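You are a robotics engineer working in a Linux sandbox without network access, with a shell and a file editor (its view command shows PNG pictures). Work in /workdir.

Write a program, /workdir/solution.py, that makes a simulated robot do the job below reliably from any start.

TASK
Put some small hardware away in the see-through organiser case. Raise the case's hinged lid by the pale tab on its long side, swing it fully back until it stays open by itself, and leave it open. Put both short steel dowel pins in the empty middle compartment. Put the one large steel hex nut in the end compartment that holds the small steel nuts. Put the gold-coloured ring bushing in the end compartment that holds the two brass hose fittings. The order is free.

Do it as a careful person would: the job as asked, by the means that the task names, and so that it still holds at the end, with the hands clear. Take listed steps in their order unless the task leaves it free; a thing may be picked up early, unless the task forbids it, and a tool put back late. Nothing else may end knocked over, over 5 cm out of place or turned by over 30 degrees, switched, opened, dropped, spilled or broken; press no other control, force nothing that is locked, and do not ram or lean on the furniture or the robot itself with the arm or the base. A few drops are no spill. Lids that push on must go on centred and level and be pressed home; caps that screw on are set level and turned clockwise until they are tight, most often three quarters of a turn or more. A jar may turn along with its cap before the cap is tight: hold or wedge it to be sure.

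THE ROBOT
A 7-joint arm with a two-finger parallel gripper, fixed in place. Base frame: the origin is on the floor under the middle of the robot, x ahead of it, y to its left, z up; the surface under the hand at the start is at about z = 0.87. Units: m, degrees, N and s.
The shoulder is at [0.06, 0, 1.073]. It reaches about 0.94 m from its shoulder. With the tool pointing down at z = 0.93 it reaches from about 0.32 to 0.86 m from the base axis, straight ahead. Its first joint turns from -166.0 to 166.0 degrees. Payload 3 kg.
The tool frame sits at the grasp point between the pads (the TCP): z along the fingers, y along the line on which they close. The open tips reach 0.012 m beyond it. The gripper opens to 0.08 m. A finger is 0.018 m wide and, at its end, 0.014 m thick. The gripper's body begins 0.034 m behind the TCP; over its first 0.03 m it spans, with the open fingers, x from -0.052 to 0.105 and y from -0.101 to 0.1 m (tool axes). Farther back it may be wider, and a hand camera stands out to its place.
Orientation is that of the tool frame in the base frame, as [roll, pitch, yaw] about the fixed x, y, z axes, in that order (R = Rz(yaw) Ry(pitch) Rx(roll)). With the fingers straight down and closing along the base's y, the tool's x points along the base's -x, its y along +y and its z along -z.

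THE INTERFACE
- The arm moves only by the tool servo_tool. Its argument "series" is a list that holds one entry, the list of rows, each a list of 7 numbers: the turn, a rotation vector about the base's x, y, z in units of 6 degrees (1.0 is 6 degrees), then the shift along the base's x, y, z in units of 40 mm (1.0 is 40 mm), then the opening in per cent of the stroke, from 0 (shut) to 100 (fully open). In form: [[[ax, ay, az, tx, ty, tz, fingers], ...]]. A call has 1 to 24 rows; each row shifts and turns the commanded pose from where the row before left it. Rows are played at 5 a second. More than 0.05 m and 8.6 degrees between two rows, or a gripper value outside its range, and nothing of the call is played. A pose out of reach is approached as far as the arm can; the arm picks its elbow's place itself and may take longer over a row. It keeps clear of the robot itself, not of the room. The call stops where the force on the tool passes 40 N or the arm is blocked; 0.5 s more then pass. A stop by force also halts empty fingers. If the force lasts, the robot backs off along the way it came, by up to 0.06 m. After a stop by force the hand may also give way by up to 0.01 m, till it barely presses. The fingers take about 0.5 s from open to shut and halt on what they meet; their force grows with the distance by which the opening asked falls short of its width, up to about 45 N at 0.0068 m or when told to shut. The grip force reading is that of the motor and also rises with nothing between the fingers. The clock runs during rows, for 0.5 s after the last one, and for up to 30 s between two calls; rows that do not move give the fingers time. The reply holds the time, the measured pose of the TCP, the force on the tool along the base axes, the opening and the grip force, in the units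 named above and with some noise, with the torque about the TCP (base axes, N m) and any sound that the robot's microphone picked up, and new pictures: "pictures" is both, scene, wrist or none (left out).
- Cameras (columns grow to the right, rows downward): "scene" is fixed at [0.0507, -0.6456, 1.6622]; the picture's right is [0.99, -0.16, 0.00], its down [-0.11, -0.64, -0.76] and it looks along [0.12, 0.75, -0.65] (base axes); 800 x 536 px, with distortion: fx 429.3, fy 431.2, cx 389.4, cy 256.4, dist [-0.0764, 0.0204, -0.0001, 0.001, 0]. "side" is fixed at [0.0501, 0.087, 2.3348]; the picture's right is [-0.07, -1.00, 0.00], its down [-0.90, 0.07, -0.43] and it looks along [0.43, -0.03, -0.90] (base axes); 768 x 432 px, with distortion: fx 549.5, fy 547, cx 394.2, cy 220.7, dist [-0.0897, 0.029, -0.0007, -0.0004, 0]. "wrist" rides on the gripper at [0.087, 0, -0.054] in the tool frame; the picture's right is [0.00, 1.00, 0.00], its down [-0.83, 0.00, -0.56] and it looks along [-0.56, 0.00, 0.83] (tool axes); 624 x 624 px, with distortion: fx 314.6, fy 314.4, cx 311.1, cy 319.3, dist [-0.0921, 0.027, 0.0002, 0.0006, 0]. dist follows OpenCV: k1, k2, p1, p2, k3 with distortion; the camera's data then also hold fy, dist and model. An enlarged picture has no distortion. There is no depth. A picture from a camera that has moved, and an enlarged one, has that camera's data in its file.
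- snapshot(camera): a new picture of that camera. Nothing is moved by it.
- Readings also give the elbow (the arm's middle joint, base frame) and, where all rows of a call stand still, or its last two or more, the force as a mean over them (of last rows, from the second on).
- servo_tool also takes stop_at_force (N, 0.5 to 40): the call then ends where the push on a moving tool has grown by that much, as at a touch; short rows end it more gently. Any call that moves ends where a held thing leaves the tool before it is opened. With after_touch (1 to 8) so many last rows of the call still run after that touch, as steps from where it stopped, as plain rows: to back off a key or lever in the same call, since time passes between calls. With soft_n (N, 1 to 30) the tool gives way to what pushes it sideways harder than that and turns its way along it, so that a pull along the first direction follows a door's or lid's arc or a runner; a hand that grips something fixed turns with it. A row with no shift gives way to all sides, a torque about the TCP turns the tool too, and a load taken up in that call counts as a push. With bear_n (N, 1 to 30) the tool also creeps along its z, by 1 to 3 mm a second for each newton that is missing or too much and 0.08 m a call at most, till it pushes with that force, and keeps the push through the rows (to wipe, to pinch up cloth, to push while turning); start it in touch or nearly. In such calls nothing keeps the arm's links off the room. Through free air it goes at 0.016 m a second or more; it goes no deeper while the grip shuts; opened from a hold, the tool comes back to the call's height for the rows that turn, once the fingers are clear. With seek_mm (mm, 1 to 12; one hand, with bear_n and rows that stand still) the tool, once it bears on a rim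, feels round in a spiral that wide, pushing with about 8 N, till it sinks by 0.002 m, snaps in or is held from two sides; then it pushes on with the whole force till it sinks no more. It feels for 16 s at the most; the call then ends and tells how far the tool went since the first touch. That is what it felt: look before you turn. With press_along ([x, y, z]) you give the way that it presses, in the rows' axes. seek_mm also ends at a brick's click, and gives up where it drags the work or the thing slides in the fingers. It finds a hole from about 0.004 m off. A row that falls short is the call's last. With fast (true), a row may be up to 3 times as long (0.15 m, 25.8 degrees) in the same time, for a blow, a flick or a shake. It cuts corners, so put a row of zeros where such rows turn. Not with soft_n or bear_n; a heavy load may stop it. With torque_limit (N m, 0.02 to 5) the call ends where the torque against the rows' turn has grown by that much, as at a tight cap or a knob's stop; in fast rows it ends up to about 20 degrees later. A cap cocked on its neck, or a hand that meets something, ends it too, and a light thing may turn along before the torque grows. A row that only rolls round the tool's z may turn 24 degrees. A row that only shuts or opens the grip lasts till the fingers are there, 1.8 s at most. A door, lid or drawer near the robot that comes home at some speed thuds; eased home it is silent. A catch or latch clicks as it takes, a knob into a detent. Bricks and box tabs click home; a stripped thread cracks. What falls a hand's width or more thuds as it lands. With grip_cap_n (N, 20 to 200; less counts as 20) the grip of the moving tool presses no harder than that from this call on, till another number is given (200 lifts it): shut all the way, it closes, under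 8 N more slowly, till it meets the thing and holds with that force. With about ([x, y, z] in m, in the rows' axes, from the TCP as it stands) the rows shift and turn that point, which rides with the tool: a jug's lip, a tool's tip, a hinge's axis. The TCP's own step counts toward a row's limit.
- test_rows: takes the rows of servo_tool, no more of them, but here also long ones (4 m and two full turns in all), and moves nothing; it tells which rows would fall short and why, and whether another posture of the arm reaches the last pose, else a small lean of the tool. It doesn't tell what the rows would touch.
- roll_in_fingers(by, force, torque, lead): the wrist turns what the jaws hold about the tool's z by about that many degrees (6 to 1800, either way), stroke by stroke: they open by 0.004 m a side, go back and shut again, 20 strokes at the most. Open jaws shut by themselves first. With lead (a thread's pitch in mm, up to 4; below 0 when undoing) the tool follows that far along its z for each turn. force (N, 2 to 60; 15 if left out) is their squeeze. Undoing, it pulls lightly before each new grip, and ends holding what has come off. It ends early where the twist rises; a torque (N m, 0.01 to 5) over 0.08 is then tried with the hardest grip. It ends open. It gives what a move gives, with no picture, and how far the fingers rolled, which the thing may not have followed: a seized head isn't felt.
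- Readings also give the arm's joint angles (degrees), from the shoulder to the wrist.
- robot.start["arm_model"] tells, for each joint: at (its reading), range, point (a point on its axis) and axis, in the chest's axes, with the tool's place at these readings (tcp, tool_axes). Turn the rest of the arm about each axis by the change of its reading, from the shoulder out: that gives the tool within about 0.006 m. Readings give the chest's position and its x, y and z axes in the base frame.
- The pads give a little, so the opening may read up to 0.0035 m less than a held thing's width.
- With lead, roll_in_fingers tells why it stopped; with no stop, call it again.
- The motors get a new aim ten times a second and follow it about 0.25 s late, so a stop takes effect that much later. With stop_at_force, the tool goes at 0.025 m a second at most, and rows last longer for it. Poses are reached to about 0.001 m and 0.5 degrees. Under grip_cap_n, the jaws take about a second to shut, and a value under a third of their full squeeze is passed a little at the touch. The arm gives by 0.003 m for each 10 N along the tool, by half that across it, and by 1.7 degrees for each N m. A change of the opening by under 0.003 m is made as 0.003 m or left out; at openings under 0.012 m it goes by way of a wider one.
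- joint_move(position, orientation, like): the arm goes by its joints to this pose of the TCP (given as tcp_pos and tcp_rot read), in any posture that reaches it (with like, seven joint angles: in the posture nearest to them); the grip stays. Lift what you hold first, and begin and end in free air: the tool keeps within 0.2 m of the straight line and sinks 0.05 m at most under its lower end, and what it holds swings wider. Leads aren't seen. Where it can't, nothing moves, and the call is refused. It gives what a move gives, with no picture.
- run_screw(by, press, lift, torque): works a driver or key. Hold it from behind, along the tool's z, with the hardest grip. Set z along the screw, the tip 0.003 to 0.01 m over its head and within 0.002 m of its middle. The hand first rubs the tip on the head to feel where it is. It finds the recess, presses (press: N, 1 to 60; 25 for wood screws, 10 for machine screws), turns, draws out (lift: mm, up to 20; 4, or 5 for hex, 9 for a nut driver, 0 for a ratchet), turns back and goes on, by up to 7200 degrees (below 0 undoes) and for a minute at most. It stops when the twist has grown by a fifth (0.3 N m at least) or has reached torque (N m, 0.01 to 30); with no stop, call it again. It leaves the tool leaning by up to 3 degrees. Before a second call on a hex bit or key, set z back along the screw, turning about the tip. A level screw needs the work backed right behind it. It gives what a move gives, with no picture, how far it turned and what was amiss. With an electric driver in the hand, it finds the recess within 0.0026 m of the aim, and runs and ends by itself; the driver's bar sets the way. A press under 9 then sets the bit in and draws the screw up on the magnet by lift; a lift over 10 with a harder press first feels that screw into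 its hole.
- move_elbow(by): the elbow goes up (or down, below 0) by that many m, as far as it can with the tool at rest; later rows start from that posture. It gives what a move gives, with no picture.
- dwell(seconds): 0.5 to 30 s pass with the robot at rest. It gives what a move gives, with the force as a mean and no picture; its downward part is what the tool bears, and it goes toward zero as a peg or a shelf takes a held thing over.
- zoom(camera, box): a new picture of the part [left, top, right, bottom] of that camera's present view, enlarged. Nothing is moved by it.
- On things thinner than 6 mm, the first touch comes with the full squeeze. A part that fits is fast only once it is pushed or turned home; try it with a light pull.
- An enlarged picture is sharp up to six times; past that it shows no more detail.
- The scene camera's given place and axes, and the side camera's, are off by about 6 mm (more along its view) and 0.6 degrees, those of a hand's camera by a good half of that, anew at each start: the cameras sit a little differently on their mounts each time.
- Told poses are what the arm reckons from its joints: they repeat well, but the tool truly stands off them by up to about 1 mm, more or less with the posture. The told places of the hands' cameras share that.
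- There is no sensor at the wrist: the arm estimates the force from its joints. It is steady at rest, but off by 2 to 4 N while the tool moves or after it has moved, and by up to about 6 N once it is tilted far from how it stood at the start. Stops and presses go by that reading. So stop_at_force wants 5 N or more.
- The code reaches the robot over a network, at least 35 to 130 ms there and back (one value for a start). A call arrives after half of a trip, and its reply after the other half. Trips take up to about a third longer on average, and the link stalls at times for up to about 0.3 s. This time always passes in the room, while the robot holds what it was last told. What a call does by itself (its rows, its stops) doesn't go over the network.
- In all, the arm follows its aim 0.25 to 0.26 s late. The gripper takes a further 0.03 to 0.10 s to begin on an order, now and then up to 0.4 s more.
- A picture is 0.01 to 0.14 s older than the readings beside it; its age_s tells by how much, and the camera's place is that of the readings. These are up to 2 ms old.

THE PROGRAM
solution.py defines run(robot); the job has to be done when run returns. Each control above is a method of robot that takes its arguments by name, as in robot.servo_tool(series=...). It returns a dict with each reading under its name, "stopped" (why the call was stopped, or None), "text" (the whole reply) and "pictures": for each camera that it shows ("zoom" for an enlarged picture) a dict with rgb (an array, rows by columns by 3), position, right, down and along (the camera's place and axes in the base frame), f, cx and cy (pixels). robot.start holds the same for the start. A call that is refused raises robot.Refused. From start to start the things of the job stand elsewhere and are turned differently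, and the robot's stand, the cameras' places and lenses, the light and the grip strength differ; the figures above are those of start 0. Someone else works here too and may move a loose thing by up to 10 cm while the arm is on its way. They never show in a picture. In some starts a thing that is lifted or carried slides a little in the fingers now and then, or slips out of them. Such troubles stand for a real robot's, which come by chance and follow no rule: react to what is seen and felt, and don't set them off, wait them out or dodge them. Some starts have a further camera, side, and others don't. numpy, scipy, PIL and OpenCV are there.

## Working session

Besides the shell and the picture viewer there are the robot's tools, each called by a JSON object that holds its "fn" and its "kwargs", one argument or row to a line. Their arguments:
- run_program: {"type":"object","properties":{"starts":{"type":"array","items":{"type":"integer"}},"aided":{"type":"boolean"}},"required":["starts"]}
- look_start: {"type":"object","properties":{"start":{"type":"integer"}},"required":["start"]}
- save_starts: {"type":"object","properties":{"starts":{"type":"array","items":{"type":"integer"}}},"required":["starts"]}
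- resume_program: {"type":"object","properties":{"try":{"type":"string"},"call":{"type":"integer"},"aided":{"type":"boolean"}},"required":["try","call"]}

Start 0 reads:
clock: 0.0
tcp_pos: [0.4431, 0.1907, 1.3357]
tcp_rot: [180.0, 0.0, -180.0]
force: [0.0, 0.0, 0.0]
ft_torque: [0.0, 0.0, 0.0]
finger_gap: 0.0801
grip_force: 0.0
joint angles: [22.3, -19.2, 3.2, 99.7, 1.0, 99.4, 25.5]
elbow: [0.034, -0.0058, 1.3989]
chest position: [-0.0, -0.0, 1.073]
chest axes: [[1.0, -0.0004, 0.0], [0.0004, 1.0, 0.0], [0.0, 0.0, 1.0]]
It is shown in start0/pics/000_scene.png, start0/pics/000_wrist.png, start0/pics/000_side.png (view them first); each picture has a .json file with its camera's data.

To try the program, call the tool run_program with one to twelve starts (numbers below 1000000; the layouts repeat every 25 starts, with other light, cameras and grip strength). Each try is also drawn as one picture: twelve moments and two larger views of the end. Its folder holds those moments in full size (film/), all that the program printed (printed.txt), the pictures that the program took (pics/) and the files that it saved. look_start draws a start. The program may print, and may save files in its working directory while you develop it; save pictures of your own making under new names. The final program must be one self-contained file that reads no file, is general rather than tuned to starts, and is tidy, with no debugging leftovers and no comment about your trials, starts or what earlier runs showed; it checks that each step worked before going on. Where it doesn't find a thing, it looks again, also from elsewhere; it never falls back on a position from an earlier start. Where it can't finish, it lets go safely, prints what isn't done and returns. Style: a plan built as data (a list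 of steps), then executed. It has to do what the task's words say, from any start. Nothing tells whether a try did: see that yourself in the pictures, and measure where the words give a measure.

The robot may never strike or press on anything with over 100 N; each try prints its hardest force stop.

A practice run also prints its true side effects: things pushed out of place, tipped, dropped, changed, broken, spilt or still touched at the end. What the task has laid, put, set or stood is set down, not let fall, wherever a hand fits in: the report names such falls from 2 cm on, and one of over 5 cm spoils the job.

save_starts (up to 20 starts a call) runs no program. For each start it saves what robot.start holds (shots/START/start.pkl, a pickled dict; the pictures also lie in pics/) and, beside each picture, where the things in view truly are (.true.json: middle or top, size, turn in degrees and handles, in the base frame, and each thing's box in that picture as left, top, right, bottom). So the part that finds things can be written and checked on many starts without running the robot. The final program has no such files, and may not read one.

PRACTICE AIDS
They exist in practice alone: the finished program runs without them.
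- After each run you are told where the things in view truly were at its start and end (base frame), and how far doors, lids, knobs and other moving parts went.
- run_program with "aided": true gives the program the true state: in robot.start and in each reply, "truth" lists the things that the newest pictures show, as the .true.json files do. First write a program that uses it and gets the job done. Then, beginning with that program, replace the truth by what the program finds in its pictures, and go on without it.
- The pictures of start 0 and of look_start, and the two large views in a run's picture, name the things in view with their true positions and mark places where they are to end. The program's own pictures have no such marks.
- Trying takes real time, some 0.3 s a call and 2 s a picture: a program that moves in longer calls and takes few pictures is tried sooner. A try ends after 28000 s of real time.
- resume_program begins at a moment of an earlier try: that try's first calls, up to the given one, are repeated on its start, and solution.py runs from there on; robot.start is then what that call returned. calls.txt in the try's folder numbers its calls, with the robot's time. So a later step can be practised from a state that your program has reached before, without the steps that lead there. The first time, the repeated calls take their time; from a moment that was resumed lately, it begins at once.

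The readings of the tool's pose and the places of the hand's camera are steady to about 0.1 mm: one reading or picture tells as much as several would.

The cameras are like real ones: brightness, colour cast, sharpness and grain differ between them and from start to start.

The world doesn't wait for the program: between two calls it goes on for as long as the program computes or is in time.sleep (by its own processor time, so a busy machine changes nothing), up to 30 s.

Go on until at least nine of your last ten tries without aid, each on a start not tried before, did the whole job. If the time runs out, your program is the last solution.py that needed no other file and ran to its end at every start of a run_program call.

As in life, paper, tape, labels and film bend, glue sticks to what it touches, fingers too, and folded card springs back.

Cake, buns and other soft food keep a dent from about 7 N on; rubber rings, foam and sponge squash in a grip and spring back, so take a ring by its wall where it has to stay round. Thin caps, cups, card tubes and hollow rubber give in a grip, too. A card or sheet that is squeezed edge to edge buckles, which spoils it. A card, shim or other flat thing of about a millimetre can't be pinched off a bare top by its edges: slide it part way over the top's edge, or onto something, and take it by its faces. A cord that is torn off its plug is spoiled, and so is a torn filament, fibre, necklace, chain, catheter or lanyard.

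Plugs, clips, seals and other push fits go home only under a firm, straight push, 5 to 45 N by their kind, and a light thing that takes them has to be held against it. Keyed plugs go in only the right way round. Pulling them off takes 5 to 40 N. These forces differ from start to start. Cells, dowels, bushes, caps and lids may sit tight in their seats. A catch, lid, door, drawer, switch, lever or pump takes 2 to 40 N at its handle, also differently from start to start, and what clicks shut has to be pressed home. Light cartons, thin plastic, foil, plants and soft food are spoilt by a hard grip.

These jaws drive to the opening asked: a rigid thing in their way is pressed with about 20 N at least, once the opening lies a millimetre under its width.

```bash
cd /workdir; ls -laR . | head -50; cat start0/pics/*.json; nproc; free -g; python3 -c "import cv2, scipy, numpy, sys; print(cv2.__version__, scipy.__version__, numpy.__version__, sys.version)"; pip list 2>/dev/null
```

```text
.:
total 16
drwxr-xr-x  4 agent agent 4096 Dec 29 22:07 .
drwxr-xr-x 22 root  root  4096 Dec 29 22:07 ..
drwxr-xr-x  2 agent agent 4096 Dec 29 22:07 pics
drwxr-xr-x  3 agent agent 4096 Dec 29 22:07 start0

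./pics:
total 8
drwxr-xr-x 2 agent agent 4096 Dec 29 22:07 .
drwxr-xr-x 4 agent agent 4096 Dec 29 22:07 ..

./start0:
total 12
drwxr-xr-x 3 agent agent 4096 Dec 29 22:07 .
drwxr-xr-x 4 agent agent 4096 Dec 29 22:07 ..
drwxr-xr-x 2 agent agent 4096 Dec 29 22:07 pics

./start0/pics:
total 1664
drwxr-xr-x 2 agent agent   4096 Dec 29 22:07 .
drwxr-xr-x 3 agent agent   4096 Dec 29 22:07 ..
-rw-r--r-- 1 agent agent    276 Jan  1  1970 000_scene.json
-rw-r--r-- 1 agent agent 586241 Jan  1  1970 000_scene.png
-rw-r--r-- 1 agent agent    277 Jan  1  1970 000_side.json
-rw-r--r-- 1 agent agent 536316 Jan  1  1970 000_side.png
-rw-r--r-- 1 agent agent    270 Jan  1  1970 000_wrist.json
-rw-r--r-- 1 agent agent 555467 Jan  1  1970 000_wrist.png
{"position": [0.0507, -0.6456, 1.6622], "right": [0.9867, -0.1625, 0.0], "down": [-0.1053, -0.6393, -0.7617], "along": [0.1238, 0.7515, -0.648], "f": 429.3, "cx": 389.4, "cy": 256.4, "fy": 431.2, "dist": [-0.0764, 0.0204, -0.0001, 0.001, 0], "model": "radial", "age_s": 0.032}{"position": [0.0501, 0.087, 2.3348], "right": [-0.0748, -0.9972, 0.0], "down": [-0.8993, 0.0675, -0.4321], "along": [0.4309, -0.0323, -0.9018], "f": 549.5, "cx": 394.2, "cy": 220.7, "fy": 547.0, "dist": [-0.0897, 0.029, -0.0007, -0.0004, 0], "model": "radial", "age_s": 0.036}{"position": [0.3568, 0.1912, 1.3899], "right": [0.0009, 1.0, 0.0005], "down": [0.8273, -0.0011, 0.5617], "along": [0.5617, -0.0, -0.8273], "f": 314.6, "cx": 311.1, "cy": 319.3, "fy": 314.4, "dist": [-0.0921, 0.027, 0.0002, 0.0006, 0], "model": "radial", "age_s": 0.027}2
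               total        used        free      shared  buff/cache   available
Mem:               3           0           3           0           0           3
Swap:              0           0           0
4.12.0 1.16.1 2.3.5 3.13.15 (main, Aug  5 2026, 12:25:43) [GCC 15.3.0]
```

View /workdir/start0/pics/000_scene.png

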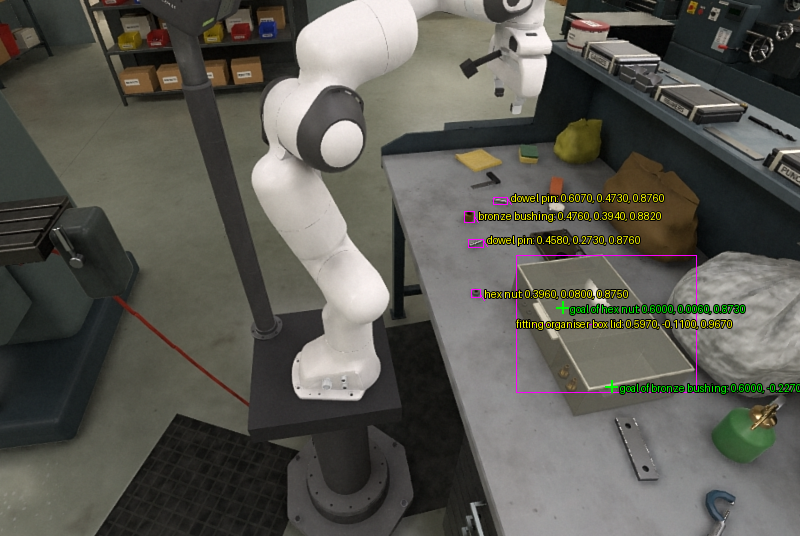

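View /workdir/start0/pics/000_wrist.png

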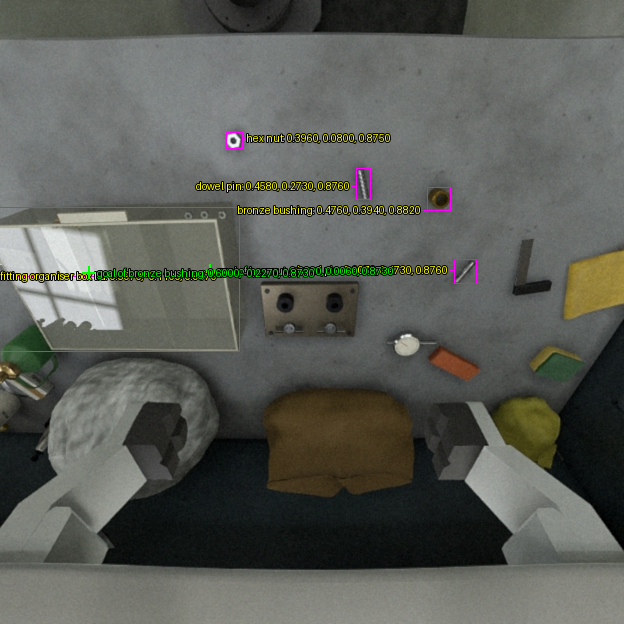

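View /workdir/start0/pics/000_side.png

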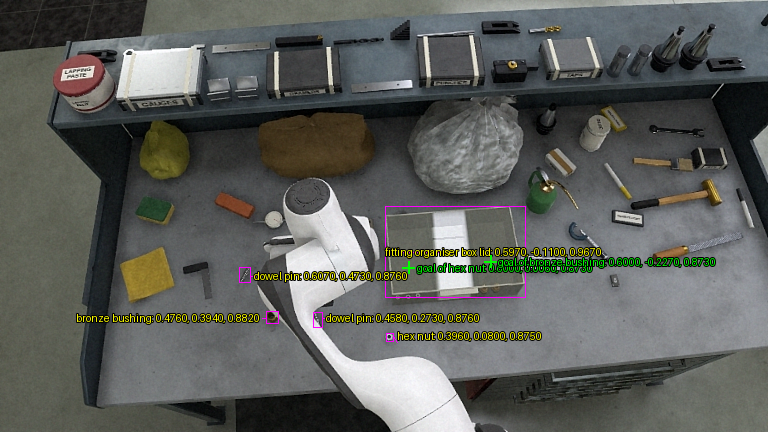

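{"fn": "save_starts", "kwargs": {
  "starts": [0,1,2,3,4,5,6,7,8,9,10,11,12,13,14]
}}

```text
shots/0: start.pkl, pics/000_scene.true.json, pics/000_wrist.true.json, pics/000_side.true.json
shots/1: start.pkl, pics/000_scene.true.json, pics/000_wrist.true.json, pics/000_side.true.json
shots/2: start.pkl, pics/000_scene.true.json, pics/000_wrist.true.json, pics/000_side.true.json
shots/3: start.pkl, pics/000_scene.true.json, pics/000_wrist.true.json, pics/000_side.true.json
shots/4: start.pkl, pics/000_scene.true.json, pics/000_wrist.true.json, pics/000_side.true.json
shots/5: start.pkl, pics/000_scene.true.json, pics/000_wrist.true.json, pics/000_side.true.json
shots/6: start.pkl, pics/000_scene.true.json, pics/000_wrist.true.json, pics/000_side.true.json
shots/7: start.pkl, pics/000_scene.true.json, pics/000_wrist.true.json, pics/000_side.true.json
shots/8: start.pkl, pics/000_scene.true.json, pics/000_wrist.true.json, pics/000_side.true.json
shots/9: start.pkl, pics/000_scene.true.json, pics/000_wrist.true.json, pics/000_side.true.json
shots/10: start.pkl, pics/000_scene.true.json, pics/000_wrist.true.json, pics/000_side.true.json
shots/11: start.pkl, pics/000_scene.true.json, pics/000_wrist.true.json, pics/000_side.true.json
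shots/12: start.pkl, pics/000_scene.true.json, pics/000_wrist.true.json, pics/000_side.true.json
shots/13: start.pkl, pics/000_scene.true.json, pics/000_wrist.true.json, pics/000_side.true.json
shots/14: start.pkl, pics/000_scene.true.json, pics/000_wrist.true.json, pics/000_side.true.json
```

```bash
cd /workdir; ls shots/0 shots/0/pics; for f in shots/0/pics/*.true.json; do echo $f; cat $f; echo; done; python3 -c "
import pickle
d=pickle.load(open('shots/0/start.pkl','rb'))
for k,v in d.items():
    if k=='pictures':
        for c,p in v.items(): print(c,{a:(b if a!='rgb' else b.shape) for a,b in p.items()})
    else: print(k,v)
"
```

```text
shots/0:
pics
start.pkl

shots/0/pics:
000_scene.json
000_scene.png
000_scene.true.json
000_side.json
000_side.png
000_side.true.json
000_wrist.json
000_wrist.png
000_wrist.true.json
shots/0/pics/000_scene.true.json
{"time_s": 0.0, "things": [{"name": "fitting organiser box lid", "centre": [0.597, -0.11, 0.967], "handles": [[0.476, -0.11, 0.966]], "moves": "turns", "axis": [0.0, 1.0, 0.0], "pivot": [0.715, -0.11, 0.967], "now": -0.0, "shut_open": [0.0, 150.0], "box": [516, 255, 696, 392]}, {"name": "dowel pin", "centre": [0.458, 0.273, 0.876], "size": [0.045, 0.012, 0.012], "yaw": -163.0, "tilt": 0, "foot_top_z": [0.87, 0.882], "box": [468, 239, 483, 247]}, {"name": "dowel pin", "centre": [0.607, 0.473, 0.876], "size": [0.045, 0.012, 0.012], "yaw": 152.0, "tilt": 0, "foot_top_z": [0.87, 0.882], "box": [493, 197, 507, 204]}, {"name": "hex nut", "centre": [0.396, 0.08, 0.875], "size": [0.022, 0.019, 0.01], "yaw": -139.0, "tilt": 0, "foot_top_z": [0.87, 0.88], "box": [471, 289, 480, 297]}, {"name": "fitting organiser box left compartment", "top": [0.6, 0.006, 0.873], "size": [0.107, 0.218], "yaw": -90.0}, {"name": "bronze bushing",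 "centre": [0.476, 0.394, 0.882], "size": [0.028, 0.028, 0.025], "yaw": -75.0, "tilt": 0, "foot_top_z": [0.87, 0.895], "box": [464, 211, 474, 222]}, {"name": "fitting organiser box right compartment", "top": [0.6, -0.227, 0.873], "size": [0.107, 0.218], "yaw": -90.0}]}
shots/0/pics/000_side.true.json
{"time_s": 0.0, "things": [{"name": "fitting organiser box lid", "centre": [0.597, -0.11, 0.967], "handles": [[0.476, -0.11, 0.966]], "moves": "turns", "axis": [0.0, 1.0, 0.0], "pivot": [0.715, -0.11, 0.967], "now": -0.0, "shut_open": [0.0, 150.0], "box": [385, 206, 525, 297]}, {"name": "dowel pin", "centre": [0.458, 0.273, 0.876], "size": [0.045, 0.012, 0.012], "yaw": -163.0, "tilt": 0, "foot_top_z": [0.87, 0.882], "box": [313, 312, 322, 327]}, {"name": "dowel pin", "centre": [0.607, 0.473, 0.876], "size": [0.045, 0.012, 0.012], "yaw": 152.0, "tilt": 0, "foot_top_z": [0.87, 0.882], "box": [239, 267, 250, 282]}, {"name": "hex nut", "centre": [0.396, 0.08, 0.875], "size": [0.022, 0.019, 0.01], "yaw": -139.0, "tilt": 0, "foot_top_z": [0.87, 0.88], "box": [386, 333, 393, 341]}, {"name": "fitting organiser box left compartment", "top": [0.6, 0.006, 0.873], "size": [0.107, 0.218], "yaw": -90.0}, {"name": "bronze bushing", "centre": [0.476, 0.394, 0.882], "size": [0.028, 0.028, 0.025], "yaw": -75.0, "tilt": 0, "foot_top_z": [0.87, 0.895], "box": [266, 311, 278, 323]}, {"name": "fitting organiser box right compartment", "top": [0.6, -0.227, 0.873], "size": [0.107, 0.218], "yaw": -90.0}]}
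shots/0/pics/000_wrist.true.json
{"time_s": 0.0, "things": [{"name": "fitting organiser box lid", "centre": [0.597, -0.11, 0.967], "handles": [[0.476, -0.11, 0.966]], "moves": "turns", "axis": [0.0, 1.0, 0.0], "pivot": [0.715, -0.11, 0.967], "now": -0.0, "shut_open": [0.0, 150.0], "box": [-12, 207, 239, 351]}, {"name": "dowel pin", "centre": [0.458, 0.273, 0.876], "size": [0.045, 0.012, 0.012], "yaw": -163.0, "tilt": 0, "foot_top_z": [0.87, 0.882], "box": [356, 168, 370, 199]}, {"name": "dowel pin", "centre": [0.607, 0.473, 0.876], "size": [0.045, 0.012, 0.012], "yaw": 152.0, "tilt": 0, "foot_top_z": [0.87, 0.882], "box": [454, 259, 476, 283]}, {"name": "hex nut", "centre": [0.396, 0.08, 0.875], "size": [0.022, 0.019, 0.01], "yaw": -139.0, "tilt": 0, "foot_top_z": [0.87, 0.88], "box": [226, 132, 242, 148]}, {"name": "fitting organiser box left compartment", "top": [0.6, 0.006, 0.873], "size": [0.107, 0.218], "yaw": -90.0}, {"name": "bronze bushing", "centre": [0.476, 0.394, 0.882], "size": [0.028, 0.028, 0.025], "yaw": -75.0, "tilt": 0, "foot_top_z": [0.87, 0.895], "box": [427, 187, 450, 210]}, {"name": "fitting organiser box right compartment", "top": [0.6, -0.227, 0.873], "size": [0.107, 0.218], "yaw": -90.0}]}
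stopped None
text clock: 0.0
tcp_pos: [0.4431, 0.1907, 1.3357]
tcp_rot: [180.0, 0.0, -180.0]
force: [0.0, 0.0, 0.0]
ft_torque: [0.0, 0.0, 0.0]
finger_gap: 0.0801
grip_force: 0.0
joint angles: [22.3, -19.2, 3.2, 99.7, 1.0, 99.4, 25.5]
elbow: [0.034, -0.0058, 1.3989]
chest position: [-0.0, -0.0, 1.073]
chest axes: [[1.0, -0.0004, 0.0], [0.0004, 1.0, 0.0], [0.0, 0.0, 1.0]]
clock 0.0
tcp_pos [0.4431, 0.1907, 1.3357]
tcp_rot [180.0, 0.0, -180.0]
force [0.0, 0.0, 0.0]
ft_torque [0.0, 0.0, 0.0]
finger_gap 0.0801
grip_force 0.0
joint angles [22.3, -19.2, 3.2, 99.7, 1.0, 99.4, 25.5]
elbow [0.034, -0.0058, 1.3989]
chest position [-0.0, -0.0, 1.073]
chest axes [[1.0, -0.0004, 0.0], [0.0004, 1.0, 0.0], [0.0, 0.0, 1.0]]
scene {'position': array([ 0.0507, -0.6456,  1.6622]), 'right': array([ 0.9867, -0.1625,  0.    ]), 'down': array([-0.1053, -0.6393, -0.7617]), 'along': array([ 0.1238,  0.7515, -0.648 ]), 'f': 429.3, 'cx': 389.4, 'cy': 256.4, 'fy': 431.2, 'dist': array([-0.0764,  0.0204, -0.0001,  0.001 ,  0.    ]), 'model': 'radial', 'age_s': 0.032, 'rgb': (536, 800, 3)}
wrist {'position': array([0.3568, 0.1912, 1.3899]), 'right': array([9.e-04, 1.e+00, 5.e-04]), 'down': array([ 0.8273, -0.0011,  0.5617]), 'along': array([ 0.5617, -0.    , -0.8273]), 'f': 314.6, 'cx': 311.1, 'cy': 319.3, 'fy': 314.4, 'dist': array([-0.0921,  0.027 ,  0.0002,  0.0006,  0.    ]), 'model': 'radial', 'age_s': 0.027, 'rgb': (624, 624, 3)}
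side {'position': array([0.0501, 0.087 , 2.3348]), 'right': array([-0.0748, -0.9972,  0.    ]), 'down': array([-0.8993,  0.0675, -0.4321]), 'along': array([ 0.4309, -0.0323, -0.9018]), 'f': 549.5, 'cx': 394.2, 'cy': 220.7, 'fy': 547.0, 'dist': array([-0.0897,  0.029 , -0.0007, -0.0004,  0.    ]), 'model': 'radial', 'age_s': 0.036, 'rgb': (432, 768, 3)}
arm_model {'at': [22.28, -19.16, 3.2, 99.71, 1.05, 99.42, 25.47], 'range': [[-164.0, 164.0], [-99.0, 99.0], [-164.0, 164.0], [6.0, 174.0], [-164.0, 164.0], [-33.0, 179.0], [-209.0, 119.0]], 'point': [[0.06, 0.0, 0.0], [0.06, 0.0, 0.0], [-0.036, -0.0393, 0.2985], [0.0343, -0.0056, 0.3255], [0.3634, 0.153, 0.4698], [0.3634, 0.153, 0.4698], [0.4429, 0.1908, 0.3628]], 'axis': [[0.0, 0.0, 1.0], [-0.3791, 0.9253, 0.0], [-0.3038, -0.1245, 0.9446], [-0.4273, 0.9039, -0.0183], [0.8906, 0.4243, 0.1638], [-0.4301, 0.9028, -0.0003], [0.0003, -0.0002, -1.0]], 'slides': [False, False, False, False, False, False, False], 'tcp': [0.4429, 0.1908, 0.2628], 'tool_axes': [[-1.0, -0.0001, -0.0003], [-0.0001, 1.0, -0.0002], [0.0003, -0.0002, -1.0]]}
```

```bash
cd /workdir; python3 -c "
import pickle,json,glob
for s in range(15):
    d=pickle.load(open(f'shots/{s}/start.pkl','rb'))
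    print('==',s,d['tcp_pos'],d['tcp_rot'],list(d['pictures']),d['chest position'], d['joint angles'])
    print('   scene',d['pictures']['scene']['position'],d['pictures']['scene']['along'],d['pictures']['scene']['rgb'].shape,d['pictures']['wrist']['rgb'].shape,d['pictures']['wrist']['f'],d['pictures']['wrist']['position']-d['tcp_pos'],d['pictures']['wrist']['along'])
    seen={}
    for f in glob.glob(f'shots/{s}/pics/*.true.json'):
        for t in json.load(open(f))['things']:
            t.pop('box',None)
            seen[json.dumps(t)]=1
    for k in sorted(seen): print('   ',k)
"
python3 -c "
import cv2,numpy as np
for c in ['scene','wrist','side']:
    ims=[cv2.imread(f'/workdir/shots/{s}/pics/000_{c}.png') for s in range(15)]
    ims=[cv2.resize(i,(640,int(640*ims[0].shape[0]/ims[0].shape[1]))) for i in ims if i is not None]
    for k in range(0,len(ims),6):
        g=ims[k:k+6]
        while len(g)<6: g.append(g[0]*0)
        cv2.imwrite(f'/tmp/m_{c}_{k//6}.png',np.vstack([np.hstack(g[:3]),np.hstack(g[3:])]))
"
```

```text
== 0 [0.4431, 0.1907, 1.3357] [180.0, 0.0, -180.0] ['scene', 'wrist', 'side'] [-0.0, -0.0, 1.073] [22.3, -19.2, 3.2, 99.7, 1.0, 99.4, 25.5]
   scene [ 0.0507 -0.6456  1.6622] [ 0.1238  0.7515 -0.648 ] (536, 800, 3) (624, 624, 3) 314.6 [-0.0863  0.0005  0.0542] [ 0.5617 -0.     -0.8273]
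    {"name": "bronze bushing", "centre": [0.476, 0.394, 0.882], "size": [0.028, 0.028, 0.025], "yaw": -75.0, "tilt": 0, "foot_top_z": [0.87, 0.895]}
    {"name": "dowel pin", "centre": [0.458, 0.273, 0.876], "size": [0.045, 0.012, 0.012], "yaw": -163.0, "tilt": 0, "foot_top_z": [0.87, 0.882]}
    {"name": "dowel pin", "centre": [0.607, 0.473, 0.876], "size": [0.045, 0.012, 0.012], "yaw": 152.0, "tilt": 0, "foot_top_z": [0.87, 0.882]}
    {"name": "fitting organiser box left compartment", "top": [0.6, 0.006, 0.873], "size": [0.107, 0.218], "yaw": -90.0}
    {"name": "fitting organiser box lid", "centre": [0.597, -0.11, 0.967], "handles": [[0.476, -0.11, 0.966]], "moves": "turns", "axis": [0.0, 1.0, 0.0], "pivot": [0.715, -0.11, 0.967], "now": -0.0, "shut_open": [0.0, 150.0]}
    {"name": "fitting organiser box right compartment", "top": [0.6, -0.227, 0.873], "size": [0.107, 0.218], "yaw": -90.0}
    {"name": "hex nut", "centre": [0.396, 0.08, 0.875], "size": [0.022, 0.019, 0.01], "yaw": -139.0, "tilt": 0, "foot_top_z": [0.87, 0.88]}
== 1 [0.0042, 0.4852, 1.3596] [179.9, 0.0, -180.0] ['scene', 'wrist', 'side'] [-0.0002, 0.0, 1.073] [85.0, -6.6, 10.3, 82.9, 1.2, 103.5, 95.6]
   scene [ 0.3999 -0.4949  1.5031] [-0.0129  0.8762 -0.4818] (536, 800, 3) (624, 624, 3) 314.6 [-0.0862 -0.0007  0.0545] [ 5.608e-01  1.000e-04 -8.280e-01]
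    {"name": "bronze bushing", "centre": [0.235, 0.401, 0.882], "size": [0.028, 0.028, 0.025], "yaw": -91.0, "tilt": 0, "foot_top_z": [0.87, 0.895]}
    {"name": "dowel pin", "centre": [0.069, 0.82, 0.876], "size": [0.045, 0.012, 0.012], "yaw": 166.0, "tilt": 0, "foot_top_z": [0.87, 0.882]}
    {"name": "dowel pin", "centre": [0.098, 0.875, 0.876], "size": [0.045, 0.012, 0.012], "yaw": -22.0, "tilt": 0, "foot_top_z": [0.87, 0.882]}
    {"name": "fitting organiser box left compartment", "top": [0.419, 0.429, 0.873], "size": [0.107, 0.218], "yaw": -45.0}
    {"name": "fitting organiser box lid", "centre": [0.5, 0.345, 0.967], "handles": [[0.414, 0.259, 0.966]], "moves": "turns", "axis": [-0.71, 0.71, 0.0], "pivot": [0.583, 0.428, 0.967], "now": -0.0, "shut_open": [0.0, 150.0]}
    {"name": "fitting organiser box right compartment", "top": [0.584, 0.264, 0.873], "size": [0.107, 0.218], "yaw": -45.0}
    {"name": "hex nut", "centre": [0.158, 0.488, 0.875], "size": [0.022, 0.019, 0.01], "yaw": -5.0, "tilt": 0, "foot_top_z": [0.87, 0.88]}
== 2 [0.0454, 0.3329, 1.4137] [180.0, 0.0, -179.9] ['scene', 'wrist', 'side'] [0.0, 0.0001, 1.073] [105.6, -28.0, -7.7, 94.0, -3.9, 113.8, 97.2]
   scene [ 0.3997 -0.4955  1.6623] [-0.059   0.7758 -0.6282] (536, 800, 3) (624, 624, 3) 314.6 [-0.086   0.      0.0544] [ 0.5628 -0.0012 -0.8266]
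    {"name": "bronze bushing", "centre": [0.262, 0.537, 0.882], "size": [0.028, 0.028, 0.025], "yaw": -123.0, "tilt": 0, "foot_top_z": [0.87, 0.895]}
    {"name": "dowel pin", "centre": [0.042, 0.704, 0.876], "size": [0.045, 0.012, 0.012], "yaw": -18.0, "tilt": 0, "foot_top_z": [0.87, 0.882]}
    {"name": "dowel pin", "centre": [0.115, 0.841, 0.876], "size": [0.045, 0.012, 0.012], "yaw": 165.0, "tilt": 0, "foot_top_z": [0.87, 0.882]}
    {"name": "fitting organiser box left compartment", "top": [0.384, 0.464, 0.873], "size": [0.107, 0.218], "yaw": -45.0}
    {"name": "fitting organiser box lid", "centre": [0.465, 0.38, 0.967], "handles": [[0.379, 0.294, 0.966]], "moves": "turns", "axis": [-0.71, 0.71, 0.0], "pivot": [0.548, 0.463, 0.967], "now": -0.0, "shut_open": [0.0, 150.0]}
    {"name": "fitting organiser box middle compartment", "top": [0.467, 0.382, 0.873], "size": [0.107, 0.218], "yaw": -45.0}
    {"name": "fitting organiser box right compartment", "top": [0.549, 0.299, 0.873], "size": [0.107, 0.218], "yaw": -45.0}
    {"name": "hex nut", "centre": [0.063, 0.779, 0.875], "size": [0.022, 0.019, 0.01], "yaw": -138.0, "tilt": 0, "foot_top_z": [0.87, 0.88]}
== 3 [0.3999, -0.2162, 1.3487] [180.0, 0.0, 180.0] ['scene', 'wrist', 'side'] [0.0001, -0.0001, 1.073] [-22.8, -22.7, -6.9, 100.7, -2.7, 101.8, -29.7]
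   scene [0.2216 0.6452 1.503 ] [ 0.2692 -0.8205 -0.5042] (536, 800, 3) (624, 624, 3) 314.6 [-0.0873  0.0008  0.0542] [ 0.5631 -0.0009 -0.8264]
    {"name": "bronze bushing", "centre": [0.494, 0.003, 0.882], "size": [0.028, 0.028, 0.025], "yaw": 40.0, "tilt": 0, "foot_top_z": [0.87, 0.895]}
    {"name": "dowel pin", "centre": [0.422, -0.039, 0.876], "size": [0.045, 0.012, 0.012], "yaw": 61.0, "tilt": 0, "foot_top_z": [0.87, 0.882]}
    {"name": "dowel pin", "centre": [0.897, -0.074, 0.876], "size": [0.045, 0.012, 0.012], "yaw": 178.0, "tilt": 0, "foot_top_z": [0.87, 0.882]}
    {"name": "fitting organiser box left compartment", "top": [0.323, -0.384, 0.873], "size": [0.107, 0.218], "yaw": -135.0}
    {"name": "fitting organiser box lid", "centre": [0.239, -0.465, 0.967], "handles": [[0.153, -0.379, 0.966]], "moves": "turns", "axis": [0.71, 0.71, 0.0], "pivot": [0.322, -0.548, 0.967], "now": -0.0, "shut_open": [0.0, 150.0]}
    {"name": "fitting organiser box middle compartment", "top": [0.24, -0.467, 0.873], "size": [0.107, 0.218], "yaw": -135.0}
    {"name": "hex nut", "centre": [0.488, -0.148, 0.875], "size": [0.022, 0.019, 0.01], "yaw": -117.0, "tilt": 0, "foot_top_z": [0.87, 0.88]}
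    {"name": "plastic case", "centre": [0.751, -0.482, 1.282], "size": [0.18, 0.12, 0.035], "yaw": -134.0, "tilt": 0, "foot_top_z": [1.265, 1.3]}
    {"name": "steel parallel", "centre": [0.583, -0.58, 1.268], "size": [0.15, 0.025, 0.006], "yaw": -134.0, "tilt": 0, "foot_top_z": [1.265, 1.271]}
    {"name": "vee block", "centre": [0.82, -0.357, 1.285], "size": [0.05, 0.044, 0.04], "yaw": -135.0, "tilt": 0, "foot_top_z": [1.265, 1.305]}
== 4 [0.4054, 0.2018, 1.3574] [-180.0, 0.1, 179.8] ['scene', 'wrist', 'side'] [-0.0001, 0.0002, 1.0731] [22.0, -22.5, 5.9, 99.2, 2.3, 103.1, 28.1]
   scene [ 0.0543 -0.6486  1.6624] [ 0.7386  0.2515 -0.6254] (536, 800, 3) (624, 624, 3) 314.6 [-8.71e-02  1.00e-04  5.40e-02] [ 0.5636 -0.0021 -0.8261]
    {"name": "bronze bushing", "centre": [0.493, 0.223, 0.882], "size": [0.028, 0.028, 0.025], "yaw": 0.0, "tilt": 0, "foot_top_z": [0.87, 0.895]}
    {"name": "dowel pin", "centre": [0.385, 0.448, 0.876], "size": [0.045, 0.012, 0.012], "yaw": -100.0, "tilt": 0, "foot_top_z": [0.87, 0.882]}
    {"name": "dowel pin", "centre": [0.58, 0.516, 0.876], "size": [0.045, 0.012, 0.012], "yaw": 152.0, "tilt": 0, "foot_top_z": [0.87, 0.882]}
    {"name": "fitting organiser box left compartment", "top": [0.6, 0.106, 0.873], "size": [0.107, 0.218], "yaw": -90.0}
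    {"name": "fitting organiser box lid", "centre": [0.598, -0.01, 0.967], "handles": [[0.476, -0.01, 0.966]], "moves": "turns", "axis": [0.0, 1.0, 0.0], "pivot": [0.715, -0.01, 0.967], "now": -0.0, "shut_open": [0.0, 150.0]}
    {"name": "fitting organiser box middle compartment", "top": [0.6, -0.01, 0.873], "size": [0.107, 0.218], "yaw": -90.0}
    {"name": "fitting organiser box right compartment", "top": [0.6, -0.127, 0.873], "size": [0.107, 0.218], "yaw": -90.0}
    {"name": "hex nut", "centre": [0.435, 0.585, 0.875], "size": [0.022, 0.019, 0.01], "yaw": -8.0, "tilt": 0, "foot_top_z": [0.87, 0.88]}
== 5 [-0.017, 0.5272, 1.3703] [180.0, 0.0, 180.0] ['scene', 'wrist', 'side'] [-0.0, 0.0, 1.0729] [97.7, 3.9, 0.7, 68.5, -0.1, 107.6, 98.4]
   scene [ 0.3992 -0.4955  1.6623] [-0.1408  0.7639 -0.6298] (536, 800, 3) (624, 624, 3) 314.6 [-0.0873 -0.0002  0.0542] [ 5.625e-01 -1.000e-04 -8.268e-01]
    {"name": "bronze bushing", "centre": [0.216, 0.372, 0.882], "size": [0.028, 0.028, 0.025], "yaw": 142.0, "tilt": 0, "foot_top_z": [0.87, 0.895]}
    {"name": "dowel pin", "centre": [0.24, 0.611, 0.876], "size": [0.045, 0.012, 0.012], "yaw": 119.0, "tilt": 0, "foot_top_z": [0.87, 0.882]}
    {"name": "dowel pin", "centre": [0.317, 0.806, 0.876], "size": [0.045, 0.012, 0.012], "yaw": 48.0, "tilt": 0, "foot_top_z": [0.87, 0.882]}
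    {"name": "fitting organiser box left compartment", "top": [0.384, 0.464, 0.873], "size": [0.107, 0.218], "yaw": -45.0}
    {"name": "fitting organiser box lid", "centre": [0.465, 0.38, 0.967], "handles": [[0.379, 0.294, 0.966]], "moves": "turns", "axis": [-0.71, 0.71, 0.0], "pivot": [0.548, 0.463, 0.967], "now": -0.0, "shut_open": [0.0, 150.0]}
    {"name": "fitting organiser box middle compartment", "top": [0.467, 0.382, 0.873], "size": [0.107, 0.218], "yaw": -45.0}
    {"name": "fitting organiser box right compartment", "top": [0.549, 0.299, 0.873], "size": [0.107, 0.218], "yaw": -45.0}
    {"name": "hex nut", "centre": [0.009, 0.566, 0.875], "size": [0.022, 0.019, 0.01], "yaw": -178.0, "tilt": 0, "foot_top_z": [0.87, 0.88]}
== 6 [0.2678, -0.2855, 1.3328] [-180.0, 0.1, 180.0] ['scene', 'wrist', 'side'] [-0.0001, 0.0, 1.073] [-44.1, -32.0, -6.3, 110.7, -3.4, 101.1, -50.1]
   scene [0.05   0.6459 1.6619] [ 0.0075 -0.7046 -0.7095] (536, 800, 3) (624, 624, 3) 314.6 [-0.0863 -0.0002  0.0538] [ 5.627e-01  2.000e-04 -8.267e-01]
    {"name": "bronze bushing", "centre": [0.387, -0.046, 0.882], "size": [0.028, 0.028, 0.025], "yaw": -88.0, "tilt": 0, "foot_top_z": [0.87, 0.895]}
    {"name": "dowel pin", "centre": [0.569, 0.011, 0.876], "size": [0.045, 0.012, 0.012], "yaw": 38.0, "tilt": 0, "foot_top_z": [0.87, 0.882]}
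    {"name": "dowel pin", "centre": [0.892, -0.034, 0.876], "size": [0.045, 0.012, 0.012], "yaw": -154.0, "tilt": 0, "foot_top_z": [0.87, 0.882]}
    {"name": "fitting organiser box left compartment", "top": [0.394, -0.313, 0.873], "size": [0.107, 0.218], "yaw": -135.0}
    {"name": "fitting organiser box lid", "centre": [0.309, -0.394, 0.967], "handles": [[0.223, -0.308, 0.966]], "moves": "turns", "axis": [0.71, 0.71, 0.0], "pivot": [0.392, -0.477, 0.967], "now": -0.0, "shut_open": [0.0, 150.0]}
    {"name": "fitting organiser box middle compartment", "top": [0.311, -0.396, 0.873], "size": [0.107, 0.218], "yaw": -135.0}
    {"name": "fitting organiser box right compartment", "top": [0.229, -0.478, 0.873], "size": [0.107, 0.218], "yaw": -135.0}
    {"name": "fitting organiser box", "centre": [0.311, -0.396, 0.917], "size": [0.35, 0.23, 0.094], "yaw": -135.0, "tilt": 0, "foot_top_z": [0.87, 0.964]}
    {"name": "hex nut", "centre": [0.735, 0.039, 0.875], "size": [0.022, 0.019, 0.01], "yaw": -55.0, "tilt": 0, "foot_top_z": [0.87, 0.88]}
== 7 [0.4494, 0.2199, 1.375] [-180.0, 0.0, -180.0] ['scene', 'wrist', 'side'] [-0.0001, -0.0, 1.073] [27.2, -12.6, 1.8, 87.0, 0.4, 105.6, 29.0]
   scene [ 0.3983 -0.4953  1.6629] [-0.2885  0.7977 -0.5296] (536, 800, 3) (624, 624, 3) 314.6 [-8.72e-02  1.00e-04  5.42e-02] [ 5.631e-01  1.000e-04 -8.264e-01]
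    {"name": "bronze bushing", "centre": [0.011, 0.545, 0.882], "size": [0.028, 0.028, 0.025], "yaw": -67.0, "tilt": 0, "foot_top_z": [0.87, 0.895]}
    {"name": "dowel pin", "centre": [0.084, 0.882, 0.876], "size": [0.045, 0.012, 0.012], "yaw": -67.0, "tilt": 0, "foot_top_z": [0.87, 0.882]}
    {"name": "dowel pin", "centre": [0.122, 0.738, 0.876], "size": [0.045, 0.012, 0.012], "yaw": -115.0, "tilt": 0, "foot_top_z": [0.87, 0.882]}
    {"name": "fitting organiser box left compartment", "top": [0.349, 0.5, 0.873], "size": [0.107, 0.218], "yaw": -45.0}
    {"name": "fitting organiser box lid", "centre": [0.429, 0.416, 0.967], "handles": [[0.344, 0.33, 0.966]], "moves": "turns", "axis": [-0.71, 0.71, 0.0], "pivot": [0.513, 0.499, 0.967], "now": -0.0, "shut_open": [0.0, 150.0]}
    {"name": "fitting organiser box middle compartment", "top": [0.431, 0.417, 0.873], "size": [0.107, 0.218], "yaw": -45.0}
    {"name": "fitting organiser box right compartment", "top": [0.514, 0.335, 0.873], "size": [0.107, 0.218], "yaw": -45.0}
    {"name": "hex nut", "centre": [0.126, 0.518, 0.875], "size": [0.022, 0.019, 0.01], "yaw": 128.0, "tilt": 0, "foot_top_z": [0.87, 0.88]}
== 8 [0.43, -0.0346, 1.3746] [-180.0, 0.1, 180.0] ['scene', 'wrist', 'side'] [-0.0002, 0.0, 1.073] [-0.6, -25.6, -3.1, 99.1, -1.4, 106.4, -3.8]
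   scene [0.2208 0.645  1.6631] [ 0.1395 -0.8546 -0.5002] (536, 800, 3) (624, 624, 3) 314.6 [-0.0862  0.0003  0.0539] [ 0.5635  0.0015 -0.8261]
    {"name": "bronze bushing", "centre": [0.52, -0.218, 0.882], "size": [0.028, 0.028, 0.025], "yaw": 36.0, "tilt": 0, "foot_top_z": [0.87, 0.895]}
    {"name": "dowel pin", "centre": [0.536, -0.105, 0.876], "size": [0.045, 0.012, 0.012], "yaw": 17.0, "tilt": 0, "foot_top_z": [0.87, 0.882]}
    {"name": "dowel pin", "centre": [0.8, -0.112, 0.876], "size": [0.045, 0.012, 0.012], "yaw": -22.0, "tilt": 0, "foot_top_z": [0.87, 0.882]}
    {"name": "fitting organiser box left compartment", "top": [0.252, -0.455, 0.873], "size": [0.107, 0.218], "yaw": -135.0}
    {"name": "fitting organiser box lid", "centre": [0.168, -0.536, 0.967], "handles": [[0.082, -0.45, 0.966]], "moves": "turns", "axis": [0.71, 0.71, 0.0], "pivot": [0.251, -0.619, 0.967], "now": -0.0, "shut_open": [0.0, 150.0]}
    {"name": "fitting organiser box right compartment", "top": [0.087, -0.62, 0.873], "size": [0.107, 0.218], "yaw": -135.0}
    {"name": "hex nut", "centre": [0.562, -0.029, 0.875], "size": [0.022, 0.019, 0.01], "yaw": -75.0, "tilt": 0, "foot_top_z": [0.87, 0.88]}
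== 9 [0.4068, 0.0954, 1.3521] [-180.0, 0.0, 179.9] ['scene', 'wrist', 'side'] [-0.0, 0.0, 1.0731] [6.1, -29.5, 5.9, 105.7, 3.0, 103.7, 12.0]
   scene [ 0.0545 -0.4988  1.6625] [ 0.7789  0.2037 -0.5932] (536, 800, 3) (624, 624, 3) 314.6 [-0.086  -0.0004  0.0542] [ 0.562  -0.0023 -0.8272]
    {"name": "bronze bushing", "centre": [0.397, 0.327, 0.882], "size": [0.028, 0.028, 0.025], "yaw": -152.0, "tilt": 0, "foot_top_z": [0.87, 0.895]}
    {"name": "dowel pin", "centre": [0.504, 0.439, 0.876], "size": [0.045, 0.012, 0.012], "yaw": -64.0, "tilt": 0, "foot_top_z": [0.87, 0.882]}
    {"name": "dowel pin", "centre": [0.7, 0.628, 0.876], "size": [0.045, 0.012, 0.012], "yaw": -127.0, "tilt": 0, "foot_top_z": [0.87, 0.882]}
    {"name": "fitting organiser box left compartment", "top": [0.55, 0.006, 0.873], "size": [0.107, 0.218], "yaw": -90.0}
    {"name": "fitting organiser box lid", "centre": [0.547, -0.11, 0.967], "handles": [[0.426, -0.11, 0.966]], "moves": "turns", "axis": [0.0, 1.0, 0.0], "pivot": [0.665, -0.11, 0.967], "now": -0.0, "shut_open": [0.0, 150.0]}
    {"name": "fitting organiser box middle compartment", "top": [0.55, -0.11, 0.873], "size": [0.107, 0.218], "yaw": -90.0}
    {"name": "fitting organiser box right compartment", "top": [0.55, -0.227, 0.873], "size": [0.107, 0.218], "yaw": -90.0}
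    {"name": "hex nut", "centre": [0.524, 0.343, 0.875], "size": [0.022, 0.019, 0.01], "yaw": -102.0, "tilt": 0, "foot_top_z": [0.87, 0.88]}
== 10 [0.3856, -0.3096, 1.3424] [-180.0, -0.1, 180.0] ['scene', 'wrist', 'side'] [-0.0001, 0.0001, 1.073] [-14.8, -16.5, -22.7, 94.5, -6.4, 100.7, -37.8]
   scene [0.2199 0.6454 1.5024] [-0.0146 -0.7871 -0.6166] (536, 800, 3) (624, 624, 3) 314.6 [-0.0863  0.0005  0.0542] [ 0.5607 -0.0013 -0.828 ]
    {"name": "bronze bushing", "centre": [0.62, 0.352, 0.882], "size": [0.028, 0.028, 0.025], "yaw": 128.0, "tilt": 0, "foot_top_z": [0.87, 0.895]}
    {"name": "dowel pin", "centre": [0.525, 0.211, 0.876], "size": [0.045, 0.012, 0.012], "yaw": -95.0, "tilt": 0, "foot_top_z": [0.87, 0.882]}
    {"name": "dowel pin", "centre": [0.563, 0.514, 0.876], "size": [0.045, 0.012, 0.012], "yaw": -169.0, "tilt": 0, "foot_top_z": [0.87, 0.882]}
    {"name": "fitting organiser box left compartment", "top": [0.6, 0.007, 0.873], "size": [0.107, 0.218], "yaw": -90.0}
    {"name": "fitting organiser box lid", "centre": [0.598, -0.11, 0.967], "handles": [[0.476, -0.11, 0.966]], "moves": "turns", "axis": [0.0, 1.0, 0.0], "pivot": [0.715, -0.11, 0.967], "now": -0.0, "shut_open": [0.0, 150.0]}
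    {"name": "fitting organiser box middle compartment", "top": [0.6, -0.11, 0.873], "size": [0.107, 0.218], "yaw": -90.0}
    {"name": "fitting organiser box right compartment", "top": [0.6, -0.227, 0.873], "size": [0.107, 0.218], "yaw": -90.0}
    {"name": "hex nut", "centre": [0.552, 0.313, 0.875], "size": [0.022, 0.019, 0.01], "yaw": 177.0, "tilt": 0, "foot_top_z": [0.87, 0.88]}
== 11 [0.3797, -0.0308, 1.3455] [-179.8, 0.0, -179.8] ['scene', 'wrist', 'side'] [0.0001, -0.0, 1.0731] [0.1, -36.0, -3.2, 111.5, -2.1, 104.4, -3.2]
   scene [0.0512 0.6446 1.6642] [ 0.2148 -0.9231 -0.3189] (536, 800, 3) (624, 624, 3) 314.6 [-0.0871  0.0004  0.0544] [ 5.600e-01 -6.000e-04 -8.285e-01]
    {"name": "bronze bushing", "centre": [0.482, -0.158, 0.882], "size": [0.028, 0.028, 0.025], "yaw": -24.0, "tilt": 0, "foot_top_z": [0.87, 0.895]}
    {"name": "dowel pin", "centre": [0.625, -0.177, 0.876], "size": [0.045, 0.012, 0.012], "yaw": 140.0, "tilt": 0, "foot_top_z": [0.87, 0.882]}
    {"name": "dowel pin", "centre": [0.925, -0.027, 0.876], "size": [0.045, 0.012, 0.012], "yaw": -146.0, "tilt": 0, "foot_top_z": [0.87, 0.882]}
    {"name": "fitting organiser box left compartment", "top": [0.394, -0.384, 0.873], "size": [0.107, 0.218], "yaw": -135.0}
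    {"name": "fitting organiser box lid", "centre": [0.309, -0.465, 0.967], "handles": [[0.223, -0.379, 0.966]], "moves": "turns", "axis": [0.71, 0.71, 0.0], "pivot": [0.392, -0.548, 0.967], "now": -0.0, "shut_open": [0.0, 150.0]}
    {"name": "fitting organiser box middle compartment", "top": [0.311, -0.467, 0.873], "size": [0.107, 0.218], "yaw": -135.0}
    {"name": "fitting organiser box right compartment", "top": [0.229, -0.549, 0.873], "size": [0.107, 0.218], "yaw": -135.0}
    {"name": "hex nut", "centre": [0.709, -0.037, 0.875], "size": [0.022, 0.019, 0.01], "yaw": 17.0, "tilt": 0, "foot_top_z": [0.87, 0.88]}
== 12 [0.504, 0.0028, 1.3841] [-179.9, -0.1, -180.0] ['scene', 'wrist', 'side'] [-0.0001, 0.0, 1.0731] [0.1, -12.2, 0.2, 85.1, 0.0, 107.2, 0.3]
   scene [0.0542 0.6472 1.5031] [ 0.725  -0.4775 -0.4964] (536, 800, 3) (624, 624, 3) 314.6 [-0.087   0.      0.0541] [ 0.5619 -0.0019 -0.8271]
    {"name": "bronze bushing", "centre": [0.442, 0.369, 0.882], "size": [0.028, 0.028, 0.025], "yaw": -153.0, "tilt": 0, "foot_top_z": [0.87, 0.895]}
    {"name": "dowel pin", "centre": [0.397, 0.487, 0.876], "size": [0.045, 0.012, 0.012], "yaw": 21.0, "tilt": 0, "foot_top_z": [0.87, 0.882]}
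    {"name": "dowel pin", "centre": [0.712, 0.543, 0.876], "size": [0.045, 0.012, 0.012], "yaw": -93.0, "tilt": 0, "foot_top_z": [0.87, 0.882]}
    {"name": "fitting organiser box left compartment", "top": [0.6, 0.057, 0.873], "size": [0.107, 0.218], "yaw": -90.0}
    {"name": "fitting organiser box lid", "centre": [0.598, -0.06, 0.967], "handles": [[0.476, -0.06, 0.966]], "moves": "turns", "axis": [0.0, 1.0, 0.0], "pivot": [0.715, -0.06, 0.967], "now": -0.0, "shut_open": [0.0, 150.0]}
    {"name": "fitting organiser box middle compartment", "top": [0.6, -0.06, 0.873], "size": [0.107, 0.218], "yaw": -90.0}
    {"name": "fitting organiser box right compartment", "top": [0.6, -0.177, 0.873], "size": [0.107, 0.218], "yaw": -90.0}
    {"name": "hex nut", "centre": [0.724, 0.364, 0.875], "size": [0.022, 0.019, 0.01], "yaw": -112.0, "tilt": 0, "foot_top_z": [0.87, 0.88]}
    {"name": "steel parallel", "centre": [0.922, 0.102, 1.268], "size": [0.15, 0.025, 0.006], "yaw": -89.0, "tilt": 0, "foot_top_z": [1.265, 1.271]}
== 13 [0.4506, 0.2559, 1.3884] [180.0, -0.1, 179.9] ['scene', 'wrist', 'side'] [-0.0001, -0.0001, 1.073] [32.4, -7.5, 0.7, 79.3, 0.1, 108.3, 33.2]
   scene [0.055  0.6493 1.6632] [ 0.8671 -0.1221 -0.4829] (536, 800, 3) (624, 624, 3) 314.6 [-0.0857 -0.0002  0.0544] [ 0.5616 -0.0013 -0.8274]
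    {"name": "bronze bushing", "centre": [0.496, 0.293, 0.882], "size": [0.028, 0.028, 0.025], "yaw": 11.0, "tilt": 0, "foot_top_z": [0.87, 0.895]}
    {"name": "dowel pin", "centre": [0.441, 0.239, 0.876], "size": [0.045, 0.012, 0.012], "yaw": 169.0, "tilt": 0, "foot_top_z": [0.87, 0.882]}
    {"name": "dowel pin", "centre": [0.655, 0.355, 0.876], "size": [0.045, 0.012, 0.012], "yaw": 10.0, "tilt": 0, "foot_top_z": [0.87, 0.882]}
    {"name": "fitting organiser box left compartment", "top": [0.6, 0.006, 0.873], "size": [0.107, 0.218], "yaw": -90.0}
    {"name": "fitting organiser box lid", "centre": [0.597, -0.11, 0.967], "handles": [[0.476, -0.11, 0.966]], "moves": "turns", "axis": [0.0, 1.0, 0.0], "pivot": [0.715, -0.11, 0.967], "now": -0.0, "shut_open": [0.0, 150.0]}
    {"name": "fitting organiser box middle compartment", "top": [0.6, -0.11, 0.873], "size": [0.107, 0.218], "yaw": -90.0}
    {"name": "fitting organiser box right compartment", "top": [0.6, -0.227, 0.873], "size": [0.107, 0.218], "yaw": -90.0}
    {"name": "hex nut", "centre": [0.641, 0.311, 0.875], "size": [0.022, 0.019, 0.01], "yaw": -150.0, "tilt": 0, "foot_top_z": [0.87, 0.88]}
== 14 [0.3585, -0.3213, 1.4058] [180.0, 0.0, -180.0] ['scene', 'wrist', 'side'] [-0.0001, -0.0001, 1.0727] [5.8, -15.7, -40.5, 79.8, -10.9, 111.9, -37.7]
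   scene [0.2192 0.4947 1.6637] [-0.1392 -0.914  -0.3811] (536, 800, 3) (624, 624, 3) 314.6 [-0.0867  0.0006  0.0542] [ 0.5619  0.001  -0.8272]
    {"name": "bronze bushing", "centre": [0.52, -0.308, 0.882], "size": [0.028, 0.028, 0.025], "yaw": -112.0, "tilt": 0, "foot_top_z": [0.87, 0.895]}
    {"name": "dowel pin", "centre": [0.661, -0.241, 0.876], "size": [0.045, 0.012, 0.012], "yaw": -119.0, "tilt": 0, "foot_top_z": [0.87, 0.882]}
    {"name": "dowel pin", "centre": [0.788, -0.241, 0.876], "size": [0.045, 0.012, 0.012], "yaw": 10.0, "tilt": 0, "foot_top_z": [0.87, 0.882]}
    {"name": "fitting organiser box left compartment", "top": [0.5, -0.42, 0.873], "size": [0.107, 0.218], "yaw": -135.0}
    {"name": "fitting organiser box lid", "centre": [0.415, -0.5, 0.967], "handles": [[0.33, -0.414, 0.966]], "moves": "turns", "axis": [0.71, 0.71, 0.0], "pivot": [0.499, -0.583, 0.967], "now": -0.0, "shut_open": [0.0, 150.0]}
    {"name": "fitting organiser box middle compartment", "top": [0.417, -0.502, 0.873], "size": [0.107, 0.218], "yaw": -135.0}
    {"name": "fitting organiser box right compartment", "top": [0.335, -0.585, 0.873], "size": [0.107, 0.218], "yaw": -135.0}
    {"name": "hex nut", "centre": [0.652, -0.17, 0.875], "size": [0.022, 0.019, 0.01], "yaw": -16.0, "tilt": 0, "foot_top_z": [0.87, 0.88]}
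```

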